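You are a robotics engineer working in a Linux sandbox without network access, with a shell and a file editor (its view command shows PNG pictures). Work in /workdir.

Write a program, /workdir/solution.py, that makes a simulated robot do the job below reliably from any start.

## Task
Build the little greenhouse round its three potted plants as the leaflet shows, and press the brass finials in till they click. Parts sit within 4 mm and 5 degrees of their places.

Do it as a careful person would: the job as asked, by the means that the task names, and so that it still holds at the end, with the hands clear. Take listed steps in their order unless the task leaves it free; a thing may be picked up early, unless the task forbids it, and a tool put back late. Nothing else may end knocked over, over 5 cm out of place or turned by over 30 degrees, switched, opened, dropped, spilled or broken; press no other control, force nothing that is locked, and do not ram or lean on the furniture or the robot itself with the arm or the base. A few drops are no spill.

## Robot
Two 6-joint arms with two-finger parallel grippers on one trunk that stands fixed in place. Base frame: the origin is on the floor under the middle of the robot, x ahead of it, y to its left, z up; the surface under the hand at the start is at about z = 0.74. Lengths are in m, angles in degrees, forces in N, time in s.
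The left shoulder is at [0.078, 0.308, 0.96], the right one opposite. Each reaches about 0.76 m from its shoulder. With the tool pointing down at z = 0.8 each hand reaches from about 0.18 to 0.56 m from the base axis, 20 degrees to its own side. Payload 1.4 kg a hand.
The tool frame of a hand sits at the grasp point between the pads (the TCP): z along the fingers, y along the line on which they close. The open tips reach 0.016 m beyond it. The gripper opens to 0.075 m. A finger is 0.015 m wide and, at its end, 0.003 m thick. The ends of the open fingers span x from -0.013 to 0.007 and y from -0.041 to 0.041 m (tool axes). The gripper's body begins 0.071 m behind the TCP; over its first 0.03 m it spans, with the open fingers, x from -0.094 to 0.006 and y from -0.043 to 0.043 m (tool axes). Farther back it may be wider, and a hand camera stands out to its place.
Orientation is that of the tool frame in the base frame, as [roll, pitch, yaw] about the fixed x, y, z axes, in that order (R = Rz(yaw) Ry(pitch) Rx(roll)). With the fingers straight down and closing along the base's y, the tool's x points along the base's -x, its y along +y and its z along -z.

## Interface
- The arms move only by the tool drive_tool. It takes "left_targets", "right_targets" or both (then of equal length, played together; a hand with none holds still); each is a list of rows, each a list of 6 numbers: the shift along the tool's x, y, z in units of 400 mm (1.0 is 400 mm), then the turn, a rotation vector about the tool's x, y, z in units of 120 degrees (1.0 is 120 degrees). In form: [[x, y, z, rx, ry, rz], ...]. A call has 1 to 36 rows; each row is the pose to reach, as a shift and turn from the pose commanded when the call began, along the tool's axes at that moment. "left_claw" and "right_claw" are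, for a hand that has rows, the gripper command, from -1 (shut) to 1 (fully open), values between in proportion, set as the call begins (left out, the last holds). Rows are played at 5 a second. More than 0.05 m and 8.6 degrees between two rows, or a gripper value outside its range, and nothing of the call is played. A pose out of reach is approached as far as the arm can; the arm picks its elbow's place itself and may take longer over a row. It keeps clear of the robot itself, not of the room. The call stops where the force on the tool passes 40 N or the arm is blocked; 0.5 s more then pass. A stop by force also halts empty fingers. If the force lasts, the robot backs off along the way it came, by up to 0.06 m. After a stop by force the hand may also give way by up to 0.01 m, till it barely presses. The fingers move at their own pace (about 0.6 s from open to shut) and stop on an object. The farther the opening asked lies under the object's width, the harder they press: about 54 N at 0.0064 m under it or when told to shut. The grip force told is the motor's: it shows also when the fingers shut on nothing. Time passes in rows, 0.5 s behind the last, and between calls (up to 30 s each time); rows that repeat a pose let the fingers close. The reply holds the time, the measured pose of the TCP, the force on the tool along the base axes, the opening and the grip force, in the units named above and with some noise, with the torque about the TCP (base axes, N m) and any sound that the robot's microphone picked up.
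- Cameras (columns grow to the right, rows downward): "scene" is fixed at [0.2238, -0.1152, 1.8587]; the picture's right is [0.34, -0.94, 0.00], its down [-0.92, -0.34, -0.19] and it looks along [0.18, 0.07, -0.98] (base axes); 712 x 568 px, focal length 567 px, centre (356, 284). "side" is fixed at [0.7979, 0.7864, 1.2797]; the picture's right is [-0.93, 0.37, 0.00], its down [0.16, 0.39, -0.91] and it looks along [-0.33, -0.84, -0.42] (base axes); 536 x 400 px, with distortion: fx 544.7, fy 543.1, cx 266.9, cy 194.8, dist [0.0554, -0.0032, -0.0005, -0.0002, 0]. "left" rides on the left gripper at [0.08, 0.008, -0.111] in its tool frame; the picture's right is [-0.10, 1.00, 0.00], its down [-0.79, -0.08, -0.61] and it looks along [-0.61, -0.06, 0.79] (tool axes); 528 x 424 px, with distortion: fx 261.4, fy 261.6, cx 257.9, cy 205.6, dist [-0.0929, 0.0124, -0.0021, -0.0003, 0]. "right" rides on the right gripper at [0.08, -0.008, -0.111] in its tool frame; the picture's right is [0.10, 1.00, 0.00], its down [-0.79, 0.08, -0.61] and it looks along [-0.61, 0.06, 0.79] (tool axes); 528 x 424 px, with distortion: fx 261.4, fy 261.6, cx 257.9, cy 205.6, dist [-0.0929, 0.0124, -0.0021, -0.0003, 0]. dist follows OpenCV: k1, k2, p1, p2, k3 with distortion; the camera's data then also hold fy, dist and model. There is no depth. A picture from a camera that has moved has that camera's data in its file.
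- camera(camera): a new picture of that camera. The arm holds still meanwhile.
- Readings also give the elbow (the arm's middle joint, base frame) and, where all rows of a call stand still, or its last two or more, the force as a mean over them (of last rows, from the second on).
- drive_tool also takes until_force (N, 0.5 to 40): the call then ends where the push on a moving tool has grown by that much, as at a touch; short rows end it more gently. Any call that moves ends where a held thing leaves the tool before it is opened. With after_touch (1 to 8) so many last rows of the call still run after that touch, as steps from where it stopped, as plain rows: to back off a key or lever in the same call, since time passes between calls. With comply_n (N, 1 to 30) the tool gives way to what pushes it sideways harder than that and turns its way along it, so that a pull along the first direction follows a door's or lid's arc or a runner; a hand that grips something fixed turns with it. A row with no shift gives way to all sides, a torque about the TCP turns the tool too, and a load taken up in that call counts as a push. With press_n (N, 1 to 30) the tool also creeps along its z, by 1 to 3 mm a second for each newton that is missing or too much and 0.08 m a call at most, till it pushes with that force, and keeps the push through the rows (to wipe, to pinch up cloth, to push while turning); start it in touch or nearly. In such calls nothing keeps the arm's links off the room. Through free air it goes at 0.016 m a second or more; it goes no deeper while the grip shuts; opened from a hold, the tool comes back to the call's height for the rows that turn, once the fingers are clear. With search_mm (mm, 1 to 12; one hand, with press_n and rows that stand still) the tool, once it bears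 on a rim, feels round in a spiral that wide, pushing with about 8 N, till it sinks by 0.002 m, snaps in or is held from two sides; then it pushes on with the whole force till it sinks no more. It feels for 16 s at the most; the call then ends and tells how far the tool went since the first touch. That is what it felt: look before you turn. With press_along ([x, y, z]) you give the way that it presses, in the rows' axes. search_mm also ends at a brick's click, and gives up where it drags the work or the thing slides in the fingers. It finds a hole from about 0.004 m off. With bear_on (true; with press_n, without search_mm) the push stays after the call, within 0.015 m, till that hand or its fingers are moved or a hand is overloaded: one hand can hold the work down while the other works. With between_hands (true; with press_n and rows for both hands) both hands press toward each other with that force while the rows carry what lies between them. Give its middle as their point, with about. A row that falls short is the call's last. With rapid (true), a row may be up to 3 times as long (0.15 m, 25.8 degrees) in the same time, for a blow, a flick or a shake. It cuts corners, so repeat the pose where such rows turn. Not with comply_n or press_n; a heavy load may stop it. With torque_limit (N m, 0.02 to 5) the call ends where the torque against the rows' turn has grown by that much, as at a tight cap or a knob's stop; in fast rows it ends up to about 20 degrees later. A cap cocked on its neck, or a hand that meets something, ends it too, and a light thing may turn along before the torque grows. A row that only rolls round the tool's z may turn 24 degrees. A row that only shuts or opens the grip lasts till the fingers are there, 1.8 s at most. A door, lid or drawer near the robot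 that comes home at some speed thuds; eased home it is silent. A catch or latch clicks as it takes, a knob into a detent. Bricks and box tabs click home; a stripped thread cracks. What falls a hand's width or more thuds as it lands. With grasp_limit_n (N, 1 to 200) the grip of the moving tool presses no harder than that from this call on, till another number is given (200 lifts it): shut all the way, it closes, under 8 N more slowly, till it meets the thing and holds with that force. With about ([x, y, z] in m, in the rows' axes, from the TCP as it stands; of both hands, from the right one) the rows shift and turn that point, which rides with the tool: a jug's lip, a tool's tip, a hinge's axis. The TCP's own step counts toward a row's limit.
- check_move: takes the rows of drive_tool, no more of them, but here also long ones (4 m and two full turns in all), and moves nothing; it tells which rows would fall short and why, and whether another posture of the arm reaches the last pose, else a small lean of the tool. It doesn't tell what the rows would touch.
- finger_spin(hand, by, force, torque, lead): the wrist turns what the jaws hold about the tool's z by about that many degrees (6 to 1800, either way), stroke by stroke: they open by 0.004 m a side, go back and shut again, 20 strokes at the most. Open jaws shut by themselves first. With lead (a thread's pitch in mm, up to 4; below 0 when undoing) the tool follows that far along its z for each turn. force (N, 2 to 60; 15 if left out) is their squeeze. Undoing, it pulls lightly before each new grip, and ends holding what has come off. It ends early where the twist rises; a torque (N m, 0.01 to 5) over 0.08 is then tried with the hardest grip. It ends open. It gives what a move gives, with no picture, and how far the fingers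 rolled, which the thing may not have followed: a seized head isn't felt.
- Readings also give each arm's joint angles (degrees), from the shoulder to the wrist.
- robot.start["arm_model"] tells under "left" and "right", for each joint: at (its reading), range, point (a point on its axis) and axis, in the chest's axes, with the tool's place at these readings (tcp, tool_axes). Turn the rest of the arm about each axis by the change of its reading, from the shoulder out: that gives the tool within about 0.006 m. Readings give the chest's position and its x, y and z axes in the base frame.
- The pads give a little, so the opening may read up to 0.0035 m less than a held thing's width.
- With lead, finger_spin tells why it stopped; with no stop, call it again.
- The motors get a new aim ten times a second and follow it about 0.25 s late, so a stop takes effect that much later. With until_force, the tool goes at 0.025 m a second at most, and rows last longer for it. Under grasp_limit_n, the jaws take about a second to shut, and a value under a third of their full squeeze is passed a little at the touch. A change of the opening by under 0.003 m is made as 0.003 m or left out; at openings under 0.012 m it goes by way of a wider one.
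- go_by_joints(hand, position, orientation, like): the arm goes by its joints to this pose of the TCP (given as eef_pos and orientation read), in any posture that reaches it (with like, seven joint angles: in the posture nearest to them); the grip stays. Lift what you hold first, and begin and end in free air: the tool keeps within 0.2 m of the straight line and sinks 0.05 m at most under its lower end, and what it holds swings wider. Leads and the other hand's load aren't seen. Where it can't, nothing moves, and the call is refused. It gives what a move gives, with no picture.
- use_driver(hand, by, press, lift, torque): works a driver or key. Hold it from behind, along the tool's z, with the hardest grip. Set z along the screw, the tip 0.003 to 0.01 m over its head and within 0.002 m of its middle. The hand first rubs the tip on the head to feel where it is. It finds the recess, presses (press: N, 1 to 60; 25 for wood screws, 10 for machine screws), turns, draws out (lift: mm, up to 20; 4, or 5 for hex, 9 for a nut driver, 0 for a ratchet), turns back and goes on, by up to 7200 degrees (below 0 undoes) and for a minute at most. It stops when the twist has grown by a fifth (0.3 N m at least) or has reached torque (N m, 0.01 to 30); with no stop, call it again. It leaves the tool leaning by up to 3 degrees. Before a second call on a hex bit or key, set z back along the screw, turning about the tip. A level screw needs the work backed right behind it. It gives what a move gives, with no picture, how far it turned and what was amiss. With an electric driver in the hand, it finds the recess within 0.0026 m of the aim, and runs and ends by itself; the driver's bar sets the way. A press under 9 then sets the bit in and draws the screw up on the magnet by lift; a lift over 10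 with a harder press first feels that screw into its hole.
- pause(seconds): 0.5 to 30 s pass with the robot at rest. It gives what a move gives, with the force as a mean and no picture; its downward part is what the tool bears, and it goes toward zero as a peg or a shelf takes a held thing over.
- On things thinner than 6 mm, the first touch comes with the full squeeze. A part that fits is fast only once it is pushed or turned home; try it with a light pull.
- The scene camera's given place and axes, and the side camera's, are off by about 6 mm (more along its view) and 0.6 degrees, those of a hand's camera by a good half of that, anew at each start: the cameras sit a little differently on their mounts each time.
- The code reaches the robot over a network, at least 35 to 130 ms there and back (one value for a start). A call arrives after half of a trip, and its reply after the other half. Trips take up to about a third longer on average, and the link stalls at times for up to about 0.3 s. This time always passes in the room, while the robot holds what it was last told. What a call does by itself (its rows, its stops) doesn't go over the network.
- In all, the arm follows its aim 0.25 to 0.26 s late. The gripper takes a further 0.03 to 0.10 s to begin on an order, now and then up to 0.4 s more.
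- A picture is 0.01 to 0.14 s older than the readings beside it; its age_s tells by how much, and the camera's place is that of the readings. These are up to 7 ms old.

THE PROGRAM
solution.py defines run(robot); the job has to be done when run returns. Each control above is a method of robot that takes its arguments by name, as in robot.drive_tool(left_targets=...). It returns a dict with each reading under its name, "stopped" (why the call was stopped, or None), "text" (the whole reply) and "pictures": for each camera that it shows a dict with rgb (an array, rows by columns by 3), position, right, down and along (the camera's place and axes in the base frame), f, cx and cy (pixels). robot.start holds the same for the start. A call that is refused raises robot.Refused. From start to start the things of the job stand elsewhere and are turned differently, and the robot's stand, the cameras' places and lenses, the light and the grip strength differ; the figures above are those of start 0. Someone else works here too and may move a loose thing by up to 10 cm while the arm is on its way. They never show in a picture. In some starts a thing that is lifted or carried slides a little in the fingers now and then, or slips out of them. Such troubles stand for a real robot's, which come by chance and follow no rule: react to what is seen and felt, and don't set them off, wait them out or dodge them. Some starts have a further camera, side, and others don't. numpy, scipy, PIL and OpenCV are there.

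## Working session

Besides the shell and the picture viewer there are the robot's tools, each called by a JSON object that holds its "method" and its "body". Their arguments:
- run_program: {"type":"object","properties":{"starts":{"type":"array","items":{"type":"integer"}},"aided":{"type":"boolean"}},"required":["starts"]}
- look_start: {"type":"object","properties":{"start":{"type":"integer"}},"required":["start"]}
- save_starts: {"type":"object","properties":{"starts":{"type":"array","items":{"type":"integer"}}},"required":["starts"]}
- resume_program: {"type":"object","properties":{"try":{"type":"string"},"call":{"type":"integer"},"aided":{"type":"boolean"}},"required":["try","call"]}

Start 0 reads:
time: 0.0
left_eef_pos: [0.2907, 0.4179, 0.9653]
left_orientation: [179.9, -0.9, -179.2]
left_force: [0.4, -0.1, -0.9]
left_torque: [-0.01, 0.01, -0.01]
left_opening: 0.075
left_grasp_force: 0.1
left_joint angles: [-23.1, 6.7, 0.0, 101.0, 73.1, 90.5, -22.3]
left_elbow: [0.1069, 0.32, 1.2221]
right_eef_pos: [0.3208, -0.229, 0.9682]
right_orientation: [179.3, 0.1, -179.6]
right_force: [-0.1, -1.0, -0.6]
right_torque: [0.03, -0.02, 0.02]
right_opening: 0.075
right_grasp_force: 0.0
right_joint angles: [12.8, 8.8, 0.0, 97.8, 73.2, 89.3, 12.5]
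right_elbow: [0.1192, -0.287, 1.221]
chest position: [0.0, 0.0, 0.96]
chest axes: [[1.0, 0.0, 0.0], [0.0, 1.0, 0.0], [0.0, 0.0, 1.0]]
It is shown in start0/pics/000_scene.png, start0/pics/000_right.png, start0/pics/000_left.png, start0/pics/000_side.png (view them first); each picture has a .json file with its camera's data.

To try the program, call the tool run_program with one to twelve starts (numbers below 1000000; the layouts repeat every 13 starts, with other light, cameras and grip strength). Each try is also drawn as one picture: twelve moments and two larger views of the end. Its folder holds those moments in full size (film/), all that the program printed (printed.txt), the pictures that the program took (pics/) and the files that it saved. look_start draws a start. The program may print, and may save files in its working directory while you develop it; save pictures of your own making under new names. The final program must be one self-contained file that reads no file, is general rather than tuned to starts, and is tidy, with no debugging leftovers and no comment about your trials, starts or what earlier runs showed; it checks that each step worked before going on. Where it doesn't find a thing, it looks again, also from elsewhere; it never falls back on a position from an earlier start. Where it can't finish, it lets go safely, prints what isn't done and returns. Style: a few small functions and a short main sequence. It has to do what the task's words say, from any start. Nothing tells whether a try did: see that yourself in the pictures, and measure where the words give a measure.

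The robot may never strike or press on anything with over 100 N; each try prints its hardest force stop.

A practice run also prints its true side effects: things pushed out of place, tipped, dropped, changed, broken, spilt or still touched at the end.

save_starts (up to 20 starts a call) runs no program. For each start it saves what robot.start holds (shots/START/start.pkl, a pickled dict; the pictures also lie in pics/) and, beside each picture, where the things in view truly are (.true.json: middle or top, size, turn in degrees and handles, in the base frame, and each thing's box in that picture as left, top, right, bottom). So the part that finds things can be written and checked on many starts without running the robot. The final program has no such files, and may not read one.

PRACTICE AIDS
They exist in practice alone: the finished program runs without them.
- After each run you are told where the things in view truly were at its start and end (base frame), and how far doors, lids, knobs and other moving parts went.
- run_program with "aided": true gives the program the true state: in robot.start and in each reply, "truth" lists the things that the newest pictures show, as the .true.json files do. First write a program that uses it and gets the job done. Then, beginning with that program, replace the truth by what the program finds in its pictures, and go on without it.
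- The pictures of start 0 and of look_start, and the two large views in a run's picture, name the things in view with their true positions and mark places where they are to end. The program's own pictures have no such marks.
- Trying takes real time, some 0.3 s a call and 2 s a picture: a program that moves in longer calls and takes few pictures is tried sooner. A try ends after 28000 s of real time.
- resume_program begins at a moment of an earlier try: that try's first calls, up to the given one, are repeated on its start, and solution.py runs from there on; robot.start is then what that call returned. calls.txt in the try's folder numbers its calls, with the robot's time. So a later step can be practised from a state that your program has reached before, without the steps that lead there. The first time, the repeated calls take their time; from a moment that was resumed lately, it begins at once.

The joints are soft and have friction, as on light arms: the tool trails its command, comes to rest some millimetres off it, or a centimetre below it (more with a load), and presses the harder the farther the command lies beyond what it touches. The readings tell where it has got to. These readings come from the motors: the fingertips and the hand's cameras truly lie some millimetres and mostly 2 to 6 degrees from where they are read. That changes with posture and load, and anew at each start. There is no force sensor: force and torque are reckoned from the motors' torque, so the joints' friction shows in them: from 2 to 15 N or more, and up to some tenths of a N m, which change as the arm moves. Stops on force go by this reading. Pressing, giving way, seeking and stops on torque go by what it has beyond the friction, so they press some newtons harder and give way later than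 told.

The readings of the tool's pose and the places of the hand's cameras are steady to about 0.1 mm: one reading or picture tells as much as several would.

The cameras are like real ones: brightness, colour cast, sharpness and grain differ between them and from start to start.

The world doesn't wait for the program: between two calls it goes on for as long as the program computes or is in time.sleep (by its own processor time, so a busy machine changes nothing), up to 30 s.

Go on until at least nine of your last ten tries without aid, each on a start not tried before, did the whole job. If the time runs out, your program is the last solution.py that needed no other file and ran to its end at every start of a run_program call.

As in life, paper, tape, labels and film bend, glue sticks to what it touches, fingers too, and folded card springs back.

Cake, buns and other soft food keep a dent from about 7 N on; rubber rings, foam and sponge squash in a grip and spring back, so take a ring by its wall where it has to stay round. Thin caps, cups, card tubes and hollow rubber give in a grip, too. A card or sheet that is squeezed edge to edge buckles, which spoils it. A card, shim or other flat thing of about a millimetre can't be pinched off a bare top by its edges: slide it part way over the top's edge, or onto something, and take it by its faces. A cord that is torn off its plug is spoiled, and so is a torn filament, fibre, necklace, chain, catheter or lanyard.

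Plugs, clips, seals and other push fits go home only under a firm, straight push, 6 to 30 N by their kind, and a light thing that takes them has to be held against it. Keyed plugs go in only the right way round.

```bash
cd /workdir; ls -laR . | head -50; nproc; free -g; python3 -c "import cv2, numpy, scipy; print(cv2.__version__, numpy.__version__, scipy.__version__)"; pip list 2>/dev/null
```

```text
.:
total 16
drwxr-xr-x  4 agent agent 4096 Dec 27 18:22 .
drwxr-xr-x 22 root  root  4096 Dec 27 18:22 ..
drwxr-xr-x  2 agent agent 4096 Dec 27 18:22 pics
drwxr-xr-x  3 agent agent 4096 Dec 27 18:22 start0

./pics:
total 8
drwxr-xr-x 2 agent agent 4096 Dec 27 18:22 .
drwxr-xr-x 4 agent agent 4096 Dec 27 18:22 ..

./start0:
total 12
drwxr-xr-x 3 agent agent 4096 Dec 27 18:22 .
drwxr-xr-x 4 agent agent 4096 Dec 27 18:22 ..
drwxr-xr-x 2 agent agent 4096 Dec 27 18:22 pics

./start0/pics:
total 1716
drwxr-xr-x 2 agent agent   4096 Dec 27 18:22 .
drwxr-xr-x 3 agent agent   4096 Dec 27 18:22 ..
-rw-r--r-- 1 agent agent    277 Jan  1  1970 000_left.json
-rw-r--r-- 1 agent agent 326348 Jan  1  1970 000_left.png
-rw-r--r-- 1 agent agent    278 Jan  1  1970 000_right.json
-rw-r--r-- 1 agent agent 366551 Jan  1  1970 000_right.png
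-rw-r--r-- 1 agent agent    199 Jan  1  1970 000_scene.json
-rw-r--r-- 1 agent agent 648521 Jan  1  1970 000_scene.png
-rw-r--r-- 1 agent agent    278 Jan  1  1970 000_side.json
-rw-r--r-- 1 agent agent 382998 Jan  1  1970 000_side.png
2
               total        used        free      shared  buff/cache   available
Mem:               3           0           3           0           0           3
Swap:              0           0           0
4.12.0 2.3.5 1.16.1
```

View /workdir/start0/pics/000_scene.png

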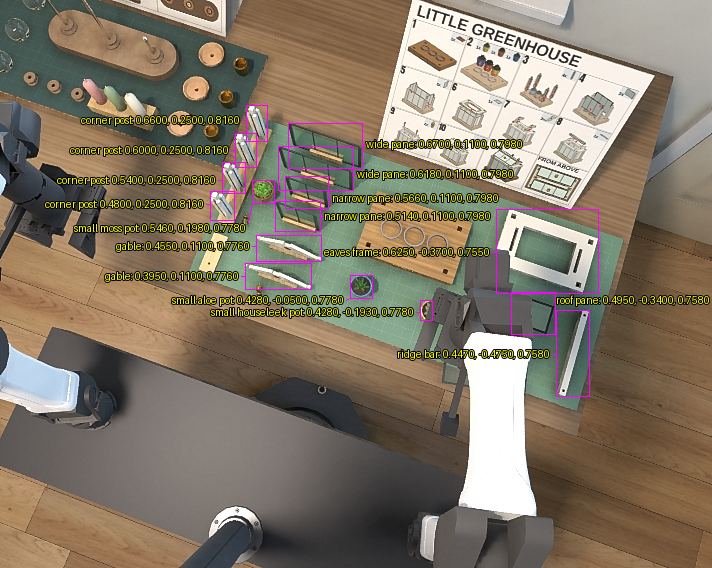

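View /workdir/start0/pics/000_side.png

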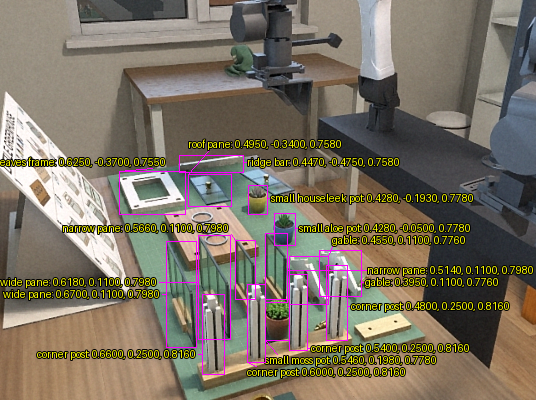

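View /workdir/start0/pics/000_left.png

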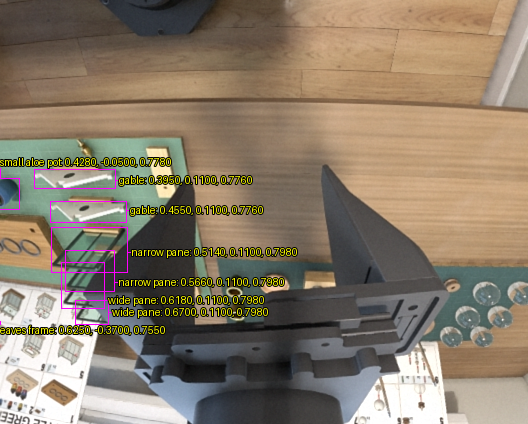

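View /workdir/start0/pics/000_right.png

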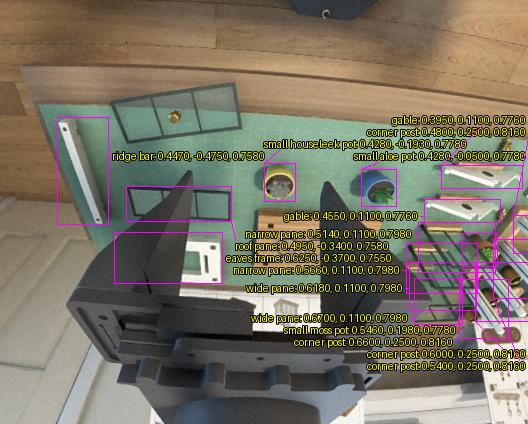

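{"method": "save_starts", "body": {"starts": [0,1,2,3,4,5,6,7,8,9,10,11,12]}}

```text
shots/0: start.pkl, pics/000_scene.true.json, pics/000_right.true.json, pics/000_left.true.json, pics/000_side.true.json
shots/1: start.pkl, pics/000_scene.true.json, pics/000_right.true.json, pics/000_left.true.json, pics/000_side.true.json
shots/2: start.pkl, pics/000_scene.true.json, pics/000_right.true.json, pics/000_left.true.json, pics/000_side.true.json
shots/3: start.pkl, pics/000_scene.true.json, pics/000_right.true.json, pics/000_left.true.json, pics/000_side.true.json
shots/4: start.pkl, pics/000_scene.true.json, pics/000_right.true.json, pics/000_left.true.json, pics/000_side.true.json
shots/5: start.pkl, pics/000_scene.true.json, pics/000_right.true.json, pics/000_left.true.json, pics/000_side.true.json
shots/6: start.pkl, pics/000_scene.true.json, pics/000_right.true.json, pics/000_left.true.json, pics/000_side.true.json
shots/7: start.pkl, pics/000_scene.true.json, pics/000_right.true.json, pics/000_left.true.json, pics/000_side.true.json
shots/8: start.pkl, pics/000_scene.true.json, pics/000_right.true.json, pics/000_left.true.json, pics/000_side.true.json
shots/9: start.pkl, pics/000_scene.true.json, pics/000_right.true.json, pics/000_left.true.json, pics/000_side.true.json
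shots/10: start.pkl, pics/000_scene.true.json, pics/000_right.true.json, pics/000_left.true.json, pics/000_side.true.json
shots/11: start.pkl, pics/000_scene.true.json, pics/000_right.true.json, pics/000_left.true.json, pics/000_side.true.json
shots/12: start.pkl, pics/000_scene.true.json, pics/000_right.true.json, pics/000_left.true.json, pics/000_side.true.json
```

```bash
cd /workdir; cat start0/pics/*.json; ls -R shots | head -40; ls pics
```

```text
{"position": [0.2108, 0.4247, 1.0775], "right": [0.0842, 0.9964, 0.0002], "down": [0.7979, -0.0675, 0.599], "along": [0.597, -0.0502, -0.8008], "f": 261.4, "cx": 257.9, "cy": 205.6, "fy": 261.6, "dist": [-0.0929, 0.0124, -0.0021, -0.0003, 0], "model": "radial", "age_s": 0.028}{"position": [0.241, -0.2368, 1.0788], "right": [-0.1024, 0.9947, 0.0118], "down": [0.7863, 0.0737, 0.6136], "along": [0.6094, 0.0721, -0.7896], "f": 261.4, "cx": 257.9, "cy": 205.6, "fy": 261.6, "dist": [-0.0929, 0.0124, -0.0021, -0.0003, 0], "model": "radial", "age_s": 0.017}{"position": [0.2238, -0.1152, 1.8587], "right": [0.3422, -0.9396, 0.0], "down": [-0.9217, -0.3357, -0.1945], "along": [0.1827, 0.0666, -0.9809], "f": 566.9, "cx": 356.0, "cy": 284.0, "age_s": 0.073}{"position": [0.7979, 0.7864, 1.2797], "right": [-0.9301, 0.3674, 0.0], "down": [0.1559, 0.3947, -0.9055], "along": [-0.3326, -0.8422, -0.4244], "f": 544.7, "cx": 266.9, "cy": 194.8, "fy": 543.1, "dist": [0.0554, -0.0032, -0.0005, -0.0002, 0], "model": "radial", "age_s": 0.098}shots:
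0
1
10
11
12
2
3
4
5
6
7
8
9

shots/0:
pics
start.pkl

shots/0/pics:
000_left.json
000_left.png
000_left.true.json
000_right.json
000_right.png
000_right.true.json
000_scene.json
000_scene.png
000_scene.true.json
000_side.json
000_side.png
000_side.true.json

shots/1:
pics
start.pkl

shots/1/pics:
000_left.json
000_left.png
```

```bash
cd /workdir; cat shots/0/pics/000_scene.true.json; python3 -c "
import pickle
d=pickle.load(open('shots/0/start.pkl','rb'))
for k,v in d.items():
    if k=='pictures':
        for c,p in v.items(): print(c,{a:(b if a!='rgb' else b.shape) for a,b in p.items()})
    else: print(k,v)
"
```

```text
{"time_s": 0.0, "things": [{"name": "small aloe pot", "centre": [0.428, -0.05, 0.778], "size": [0.042, 0.042, 0.058], "yaw": -70.0, "tilt": 0, "foot_top_z": [0.749, 0.807], "box": [350, 275, 372, 298]}, {"name": "small moss pot", "centre": [0.546, 0.198, 0.778], "size": [0.042, 0.042, 0.058], "yaw": 32.0, "tilt": 0, "foot_top_z": [0.749, 0.807], "box": [252, 180, 274, 203]}, {"name": "small houseleek pot", "centre": [0.428, -0.193, 0.778], "size": [0.042, 0.042, 0.058], "yaw": -149.0, "tilt": 0, "foot_top_z": [0.749, 0.807], "box": [420, 300, 432, 320]}, {"name": "corner post", "centre": [0.66, 0.25, 0.816], "size": [0.018, 0.018, 0.132], "yaw": -90.0, "tilt": 0, "foot_top_z": [0.75, 0.882], "box": [246, 105, 267, 141]}, {"name": "corner post", "centre": [0.6, 0.25, 0.816], "size": [0.018, 0.018, 0.132], "yaw": -90.0, "tilt": 0, "foot_top_z": [0.75, 0.882], "box": [235, 133, 256, 167]}, {"name": "corner post", "centre": [0.54, 0.25, 0.816], "size": [0.018, 0.018, 0.132], "yaw": -90.0, "tilt": 0, "foot_top_z": [0.75, 0.882], "box": [222, 162, 245, 193]}, {"name": "corner post", "centre": [0.48, 0.25, 0.816], "size": [0.018, 0.018, 0.132], "yaw": -90.0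, "tilt": 0, "foot_top_z": [0.75, 0.882], "box": [210, 191, 234, 220]}, {"name": "wide pane", "centre": [0.67, 0.11, 0.798], "size": [0.15, 0.003, 0.099], "yaw": -90.0, "tilt": 0, "foot_top_z": [0.749, 0.848], "box": [288, 123, 362, 168]}, {"name": "narrow pane", "centre": [0.566, 0.11, 0.798], "size": [0.082, 0.003, 0.099], "yaw": -90.0, "tilt": 0, "foot_top_z": [0.749, 0.848], "box": [285, 176, 328, 208]}, {"name": "wide pane", "centre": [0.618, 0.11, 0.798], "size": [0.15, 0.003, 0.099], "yaw": -90.0, "tilt": 0, "foot_top_z": [0.749, 0.848], "box": [278, 146, 353, 190]}, {"name": "narrow pane", "centre": [0.514, 0.11, 0.798], "size": [0.082, 0.003, 0.099], "yaw": -90.0, "tilt": 0, "foot_top_z": [0.749, 0.848], "box": [275, 201, 320, 231]}, {"name": "eaves frame", "centre": [0.625, -0.37, 0.755], "size": [0.184, 0.116, 0.012], "yaw": -90.0, "tilt": 0, "foot_top_z": [0.749, 0.761], "box": [496, 209, 598, 293]}, {"name": "ridge bar", "centre": [0.447, -0.475, 0.758], "size": [0.17, 0.012, 0.018], "yaw": 0.0, "tilt": 0, "foot_top_z": [0.749, 0.767], "box": [556, 310, 589, 396]}, {"name": "gable", "centre": [0.455, 0.11, 0.776], "size": [0.136, 0.006, 0.053], "yaw": -90.0, "tilt": 0, "foot_top_z": [0.749, 0.802], "box": [256, 235, 321, 261]}, {"name": "roof pane", "centre": [0.495, -0.34, 0.758], "size": [0.16, 0.058, 0.018], "yaw": -90.0, "tilt": 0, "foot_top_z": [0.749, 0.767], "box": [511, 292, 555, 334]}, {"name": "gable", "centre": [0.395, 0.11, 0.776], "size": [0.136, 0.006, 0.053], "yaw": -90.0, "tilt": 0, "foot_top_z": [0.749, 0.802], "box": [245, 263, 311, 289]}]}stopped None
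text time: 0.0
left_eef_pos: [0.2907, 0.4179, 0.9653]
left_orientation: [179.9, -0.9, -179.2]
left_force: [0.4, -0.1, -0.9]
left_torque: [-0.01, 0.01, -0.01]
left_opening: 0.075
left_grasp_force: 0.1
left_joint angles: [-23.1, 6.7, 0.0, 101.0, 73.1, 90.5, -22.3]
left_elbow: [0.1069, 0.32, 1.2221]
right_eef_pos: [0.3208, -0.229, 0.9682]
right_orientation: [179.3, 0.1, -179.6]
right_force: [-0.1, -1.0, -0.6]
right_torque: [0.03, -0.02, 0.02]
right_opening: 0.075
right_grasp_force: 0.0
right_joint angles: [12.8, 8.8, 0.0, 97.8, 73.2, 89.3, 12.5]
right_elbow: [0.1192, -0.287, 1.221]
chest position: [0.0, 0.0, 0.96]
chest axes: [[1.0, 0.0, 0.0], [0.0, 1.0, 0.0], [0.0, 0.0, 1.0]]
time 0.0
left_eef_pos [0.2907, 0.4179, 0.9653]
left_orientation [179.9, -0.9, -179.2]
left_force [0.4, -0.1, -0.9]
left_torque [-0.01, 0.01, -0.01]
left_opening 0.075
left_grasp_force 0.1
left_joint angles [-23.1, 6.7, 0.0, 101.0, 73.1, 90.5, -22.3]
left_elbow [0.1069, 0.32, 1.2221]
right_eef_pos [0.3208, -0.229, 0.9682]
right_orientation [179.3, 0.1, -179.6]
right_force [-0.1, -1.0, -0.6]
right_torque [0.03, -0.02, 0.02]
right_opening 0.075
right_grasp_force 0.0
right_joint angles [12.8, 8.8, 0.0, 97.8, 73.2, 89.3, 12.5]
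right_elbow [0.1192, -0.287, 1.221]
chest position [0.0, 0.0, 0.96]
chest axes [[1.0, 0.0, 0.0], [0.0, 1.0, 0.0], [0.0, 0.0, 1.0]]
scene {'position': array([ 0.2238, -0.1152,  1.8587]), 'right': array([ 0.3422, -0.9396,  0.    ]), 'down': array([-0.9217, -0.3357, -0.1945]), 'along': array([ 0.1827,  0.0666, -0.9809]), 'f': 566.9, 'cx': 356.0, 'cy': 284.0, 'age_s': 0.073, 'rgb': (568, 712, 3)}
right {'position': array([ 0.241 , -0.2368,  1.0788]), 'right': array([-0.1024,  0.9947,  0.0118]), 'down': array([0.7863, 0.0737, 0.6136]), 'along': array([ 0.6094,  0.0721, -0.7896]), 'f': 261.4, 'cx': 257.9, 'cy': 205.6, 'fy': 261.6, 'dist': array([-0.0929,  0.0124, -0.0021, -0.0003,  0.    ]), 'model': 'radial', 'age_s': 0.017, 'rgb': (424, 528, 3)}
left {'position': array([0.2108, 0.4247, 1.0775]), 'right': array([8.420e-02, 9.964e-01, 2.000e-04]), 'down': array([ 0.7979, -0.0675,  0.599 ]), 'along': array([ 0.597 , -0.0502, -0.8008]), 'f': 261.4, 'cx': 257.9, 'cy': 205.6, 'fy': 261.6, 'dist': array([-0.0929,  0.0124, -0.0021, -0.0003,  0.    ]), 'model': 'radial', 'age_s': 0.028, 'rgb': (424, 528, 3)}
side {'position': array([0.7979, 0.7864, 1.2797]), 'right': array([-0.9301,  0.3674,  0.    ]), 'down': array([ 0.1559,  0.3947, -0.9055]), 'along': array([-0.3326, -0.8422, -0.4244]), 'f': 544.7, 'cx': 266.9, 'cy': 194.8, 'fy': 543.1, 'dist': array([ 0.0554, -0.0032, -0.0005, -0.0002,  0.    ]), 'model': 'radial', 'age_s': 0.098, 'rgb': (400, 536, 3)}
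arm_model {'left': {'at': [-23.09, 6.7, 0.0, 100.98, 73.14, 90.45, -22.26], 'range': [[-148.0, 173.0], [-88.0, 118.0], [0.0, 0.0], [2.0, 175.0], [-88.0, 88.0], [2.0, 178.0], [-118.0, 118.0]], 'point': [[0.06, 0.3, -0.0409], [0.0784, 0.3078, 0.0], [0.0784, 0.3078, 0.0], [0.1067, 0.3199, 0.2622], [0.3382, 0.4186, 0.245], [0.3736, 0.4337, 0.1704], [0.3367, 0.4182, 0.1357]], 'axis': [[0.0, 0.0, -1.0], [-0.3921, 0.9199, 0.0], [0.0, 0.0, 0.0], [-0.3921, 0.9199, 0.0], [-0.3921, 0.9199, 0.0], [0.9198, 0.3921, -0.0143], [0.0162, -0.0017, 0.9999]], 'slides': [False, False, False, False, False, False, False], 'tcp': [0.2906, 0.4178, 0.0054], 'tool_axes': [[-0.9998, -0.0143, 0.0162], [-0.0143, 0.9999, 0.0019], [-0.0162, 0.0017, -0.9999]]}, 'right': {'at': [12.83, 8.8, 0.0, 97.79, 73.2, 89.34, 12.48], 'range': [[-148.0, 173.0], [-88.0, 118.0], [0.0, 0.0], [2.0, 175.0], [-88.0, 88.0], [2.0, 178.0], [-118.0, 118.0]], 'point': [[0.06, -0.3, -0.0409], [0.0795, -0.2955, 0.0], [0.0795, -0.2955, 0.0], [0.1189, -0.2866, 0.2609], [0.3645, -0.2306, 0.2484], [0.4033, -0.2218, 0.1746], [0.3648, -0.2302, 0.1391]], 'axis': [[0.0, 0.0, 1.0], [-0.222, 0.9751, 0.0], [0.0, 0.0, 0.0], [-0.222, 0.9751, 0.0], [-0.222, 0.9751, 0.0], [-0.975, -0.222, -0.0035], [0.0009, 0.012, -0.9999]], 'slides': [False, False, False, False, False, False, False], 'tcp': [0.3209, -0.2289, 0.0081], 'tool_axes': [[-1.0, -0.0061, -0.001], [-0.0061, 0.9999, 0.012], [0.0009, 0.012, -0.9999]]}}
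```

```bash
cd /workdir; mkdir -p v; python3 -c "
import cv2
im=cv2.imread('shots/0/pics/000_scene.png')
cv2.imwrite('v/a.png',cv2.resize(im[0:215,370:665],None,fx=4.5,fy=4.5,interpolation=cv2.INTER_CUBIC))
cv2.imwrite('v/b.png',cv2.resize(im[90:420,180:630],None,fx=3.2,fy=3.2,interpolation=cv2.INTER_CUBIC))
"
```

```text
(no output)
```

View /workdir/v/a.png

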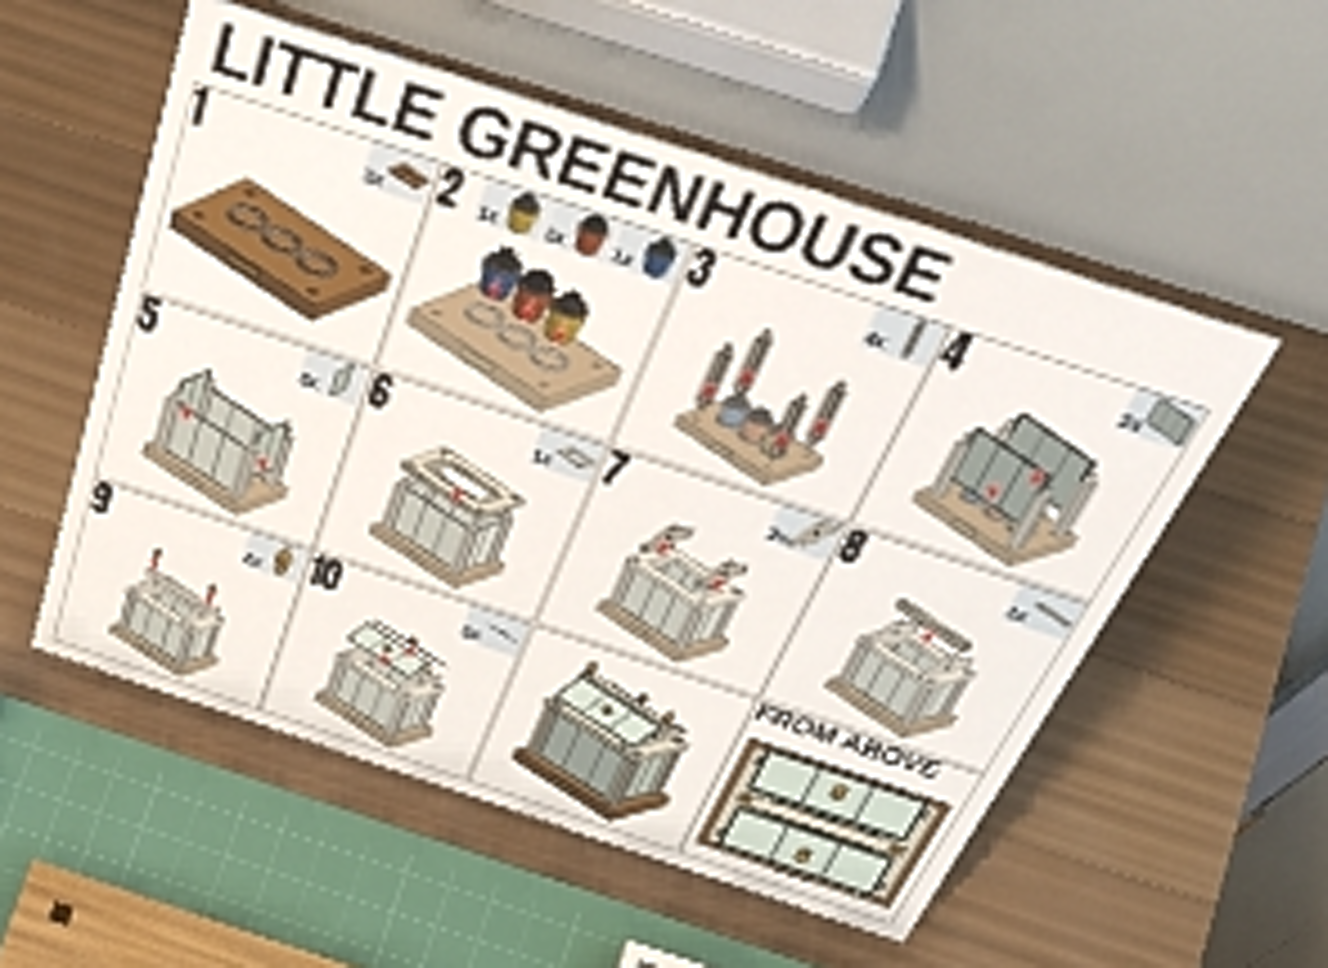

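View /workdir/v/b.png

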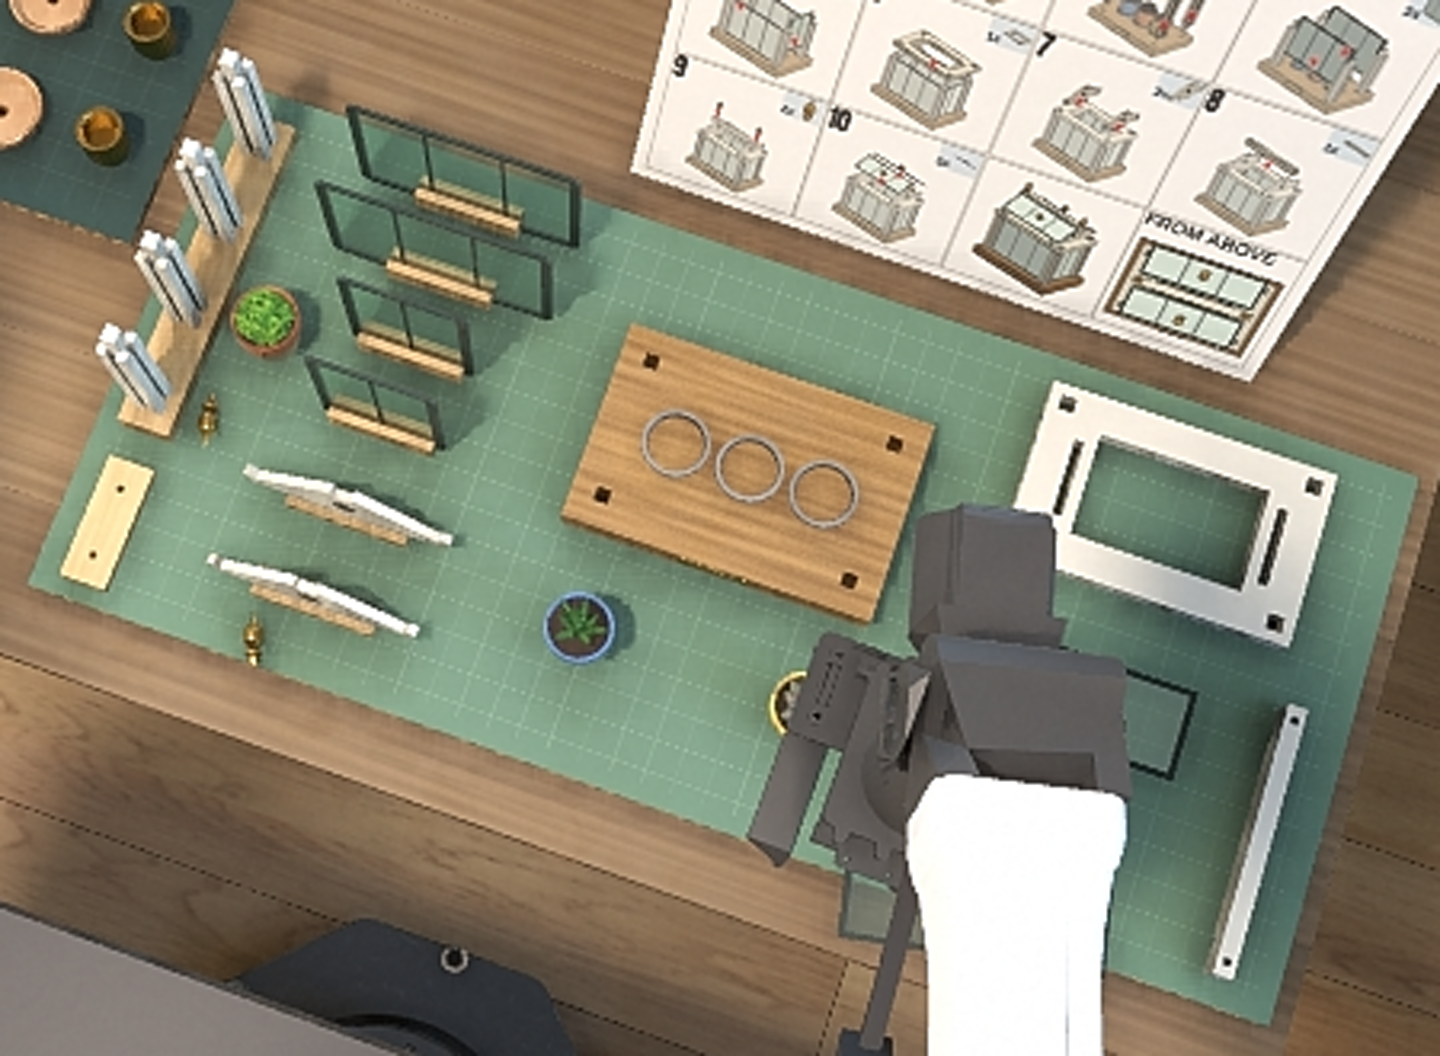

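```bash
cd /workdir; python3 -c "
import cv2, numpy as np
ims=[cv2.imread(f'shots/{i}/pics/000_scene.png') for i in range(13)]
print([i.shape for i in ims])
for k in range(3):
    g=ims[1+4*k:5+4*k]
    cv2.imwrite(f'v/m{k}.png',np.vstack([np.hstack(g[:2]),np.hstack(g[2:])]))
"
python3 - <<'E'
import json,glob
for s in range(13):
    T={}
    for f in glob.glob(f'/workdir/shots/{s}/pics/*.true.json'):
        for t in json.load(open(f))['things']:
            T[(t['name'],tuple(t['centre']))]=t
    print('---',s)
    for k in sorted(T):
        t=T[k]
        if s<3 or 'pot' in k[0] or k[0] not in('corner post','wide pane','narrow pane','gable'): print(t['name'],t['centre'],t['yaw'],t['tilt'], t['size'] if s<3 else '', {a:b for a,b in t.items() if a not in('name','centre','size','yaw','tilt','foot_top_z','box')} or '')
E
```

```text
[(568, 712, 3), (568, 712, 3), (568, 712, 3), (568, 712, 3), (568, 712, 3), (568, 712, 3), (568, 712, 3), (568, 712, 3), (568, 712, 3), (568, 712, 3), (568, 712, 3), (568, 712, 3), (568, 712, 3)]
--- 0
corner post [0.48, 0.25, 0.816] -90.0 0 [0.018, 0.018, 0.132] 
corner post [0.54, 0.25, 0.816] -90.0 0 [0.018, 0.018, 0.132] 
corner post [0.6, 0.25, 0.816] -90.0 0 [0.018, 0.018, 0.132] 
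corner post [0.66, 0.25, 0.816] -90.0 0 [0.018, 0.018, 0.132] 
eaves frame [0.625, -0.37, 0.755] -90.0 0 [0.184, 0.116, 0.012] 
gable [0.395, 0.11, 0.776] -90.0 0 [0.136, 0.006, 0.053] 
gable [0.455, 0.11, 0.776] -90.0 0 [0.136, 0.006, 0.053] 
narrow pane [0.514, 0.11, 0.798] -90.0 0 [0.082, 0.003, 0.099] 
narrow pane [0.566, 0.11, 0.798] -90.0 0 [0.082, 0.003, 0.099] 
ridge bar [0.447, -0.475, 0.758] 0.0 0 [0.17, 0.012, 0.018] 
roof pane [0.495, -0.34, 0.758] -90.0 0 [0.16, 0.058, 0.018] 
small aloe pot [0.428, -0.05, 0.778] -70.0 0 [0.042, 0.042, 0.058] 
small houseleek pot [0.428, -0.193, 0.778] -149.0 0 [0.042, 0.042, 0.058] 
small moss pot [0.546, 0.198, 0.778] 32.0 0 [0.042, 0.042, 0.058] 
wide pane [0.618, 0.11, 0.798] -90.0 0 [0.15, 0.003, 0.099] 
wide pane [0.67, 0.11, 0.798] -90.0 0 [0.15, 0.003, 0.099] 
--- 1
corner post [0.38, 0.35, 0.816] -90.0 0 [0.018, 0.018, 0.132] 
corner post [0.44, 0.35, 0.816] -90.0 0 [0.018, 0.018, 0.132] 
corner post [0.5, 0.35, 0.816] -90.0 0 [0.018, 0.018, 0.132] 
corner post [0.56, 0.35, 0.816] -90.0 0 [0.018, 0.018, 0.132] 
eaves frame [0.525, -0.27, 0.755] -90.0 0 [0.184, 0.116, 0.012] 
gable [0.295, 0.21, 0.776] -90.0 0 [0.136, 0.006, 0.053] 
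gable [0.355, 0.21, 0.776] -90.0 0 [0.136, 0.006, 0.053] 
narrow pane [0.414, 0.21, 0.798] -90.0 0 [0.082, 0.003, 0.099] 
narrow pane [0.466, 0.21, 0.798] -90.0 0 [0.082, 0.003, 0.099] 
ridge bar [0.347, -0.375, 0.758] 0.0 0 [0.17, 0.012, 0.018] 
roof pane [0.395, -0.24, 0.758] -90.0 0 [0.16, 0.058, 0.018] 
small aloe pot [0.343, -0.107, 0.778] -30.0 0 [0.042, 0.042, 0.058] 
small houseleek pot [0.302, -0.008, 0.778] 85.0 0 [0.042, 0.042, 0.058] 
small moss pot [0.261, 0.081, 0.778] -154.0 0 [0.042, 0.042, 0.058] 
wide pane [0.518, 0.21, 0.798] -90.0 0 [0.15, 0.003, 0.099] 
wide pane [0.57, 0.21, 0.798] -90.0 0 [0.15, 0.003, 0.099] 
--- 2
corner post [0.43, 0.25, 0.816] -90.0 0 [0.018, 0.018, 0.132] 
corner post [0.49, 0.25, 0.816] -90.0 0 [0.018, 0.018, 0.132] 
corner post [0.55, 0.25, 0.816] -90.0 0 [0.018, 0.018, 0.132] 
corner post [0.61, 0.25, 0.816] -90.0 0 [0.018, 0.018, 0.132] 
eaves frame [0.651, -0.421, 0.755] -10.0 0 [0.184, 0.116, 0.012] 
gable [0.345, 0.11, 0.776] -90.0 0 [0.136, 0.006, 0.053] 
gable [0.405, 0.11, 0.776] -90.0 0 [0.136, 0.006, 0.053] 
narrow pane [0.464, 0.11, 0.798] -90.0 0 [0.082, 0.003, 0.099] 
narrow pane [0.516, 0.11, 0.798] -90.0 0 [0.082, 0.003, 0.099] 
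ridge bar [0.276, -0.294, 0.749] 96.0 0 [0.17, 0.012, 0.018] 
roof pane [0.492, -0.321, 0.758] 81.0 0 [0.16, 0.058, 0.018] 
small aloe pot [0.392, -0.155, 0.778] -53.0 0 [0.042, 0.042, 0.058] 
small houseleek pot [0.297, -0.145, 0.778] -144.0 0 [0.042, 0.042, 0.058] 
small moss pot [0.378, -0.072, 0.778] 31.0 0 [0.042, 0.042, 0.058] 
wide pane [0.568, 0.11, 0.798] -90.0 0 [0.15, 0.003, 0.099] 
wide pane [0.62, 0.11, 0.798] -90.0 0 [0.15, 0.003, 0.099] 
--- 3
eaves frame [0.637, -0.274, 0.755] 3.0 0  
ridge bar [0.42, -0.321, 0.758] -3.0 0  
roof pane [0.495, -0.19, 0.758] -90.0 0  
small aloe pot [0.325, -0.042, 0.769] 122.0 0  
small houseleek pot [0.405, -0.034, 0.778] 113.0 0  
small moss pot [0.35, 0.262, 0.778] -89.0 0  
--- 4
eaves frame [0.525, -0.32, 0.755] -90.0 0  
ridge bar [0.347, -0.425, 0.758] 0.0 0  
roof pane [0.42, -0.281, 0.758] 86.0 0  
small aloe pot [0.358, -0.1, 0.778] -91.0 0  
small houseleek pot [0.248, 0.111, 0.778] 76.0 0  
small moss pot [0.226, -0.097, 0.769] -84.0 0  
--- 5
eaves frame [0.583, -0.306, 0.755] 179.0 0  
ridge bar [0.473, -0.403, 0.758] -3.0 0  
roof pane [0.445, -0.24, 0.758] -90.0 0  
small aloe pot [0.368, -0.23, 0.778] -20.0 0  
small houseleek pot [0.539, -0.196, 0.778] -105.0 0  
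small moss pot [0.277, 0.371, 0.769] 80.0 0  
--- 6
eaves frame [0.625, -0.27, 0.755] -90.0 0  
ridge bar [0.472, -0.414, 0.758] -2.0 0  
roof pane [0.495, -0.24, 0.758] -90.0 0  
small aloe pot [0.4, -0.362, 0.778] 67.0 0  
small houseleek pot [0.328, -0.014, 0.769] -11.0 0  
small moss pot [0.421, 0.039, 0.778] -159.0 0  
--- 7
eaves frame [0.652, -0.376, 0.755] 93.0 0  
ridge bar [0.447, -0.425, 0.758] 0.0 0  
roof pane [0.526, -0.219, 0.758] 173.0 0  
small aloe pot [0.346, -0.104, 0.778] 27.0 0  
small houseleek pot [0.452, -0.066, 0.778] 154.0 0  
small moss pot [0.37, 0.023, 0.778] -115.0 0  
--- 8
eaves frame [0.57, -0.371, 0.755] -96.0 0  
ridge bar [0.397, -0.425, 0.758] 0.0 0  
roof pane [0.445, -0.29, 0.758] -90.0 0  
small aloe pot [0.275, -0.035, 0.769] -112.0 0  
small houseleek pot [0.554, -0.215, 0.778] -91.0 0  
small moss pot [0.366, 0.05, 0.778] -149.0 0  
--- 9
eaves frame [0.525, -0.22, 0.755] -90.0 0  
ridge bar [0.347, -0.325, 0.758] 0.0 0  
roof pane [0.395, -0.19, 0.758] -90.0 0  
small aloe pot [0.271, 0.096, 0.778] -54.0 0  
small houseleek pot [0.443, 0.176, 0.778] -101.0 0  
small moss pot [0.247, -0.067, 0.778] -82.0 0  
--- 10
eaves frame [0.625, -0.22, 0.755] -90.0 0  
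ridge bar [0.477, -0.345, 0.758] 6.0 0  
roof pane [0.522, -0.224, 0.758] 89.0 0  
small aloe pot [0.432, 0.134, 0.778] -94.0 0  
small houseleek pot [0.44, 0.0, 0.778] -56.0 0  
small moss pot [0.349, 0.222, 0.778] -120.0 0  
--- 11
eaves frame [0.575, -0.22, 0.755] -90.0 0  
ridge bar [0.336, -0.314, 0.758] -5.0 0  
roof pane [0.445, -0.19, 0.758] -90.0 0  
small aloe pot [0.305, -0.068, 0.778] 89.0 0  
small houseleek pot [0.389, -0.007, 0.778] 7.0 0  
small moss pot [0.297, 0.225, 0.778] -99.0 0  
--- 12
eaves frame [0.621, -0.232, 0.755] 80.0 0  
ridge bar [0.429, -0.38, 0.758] -18.0 0  
roof pane [0.483, -0.245, 0.758] 94.0 0  
small aloe pot [0.415, -0.11, 0.778] -131.0 0  
small houseleek pot [0.326, -0.069, 0.769] -41.0 0  
small moss pot [0.414, 0.098, 0.778] -69.0 0  
```

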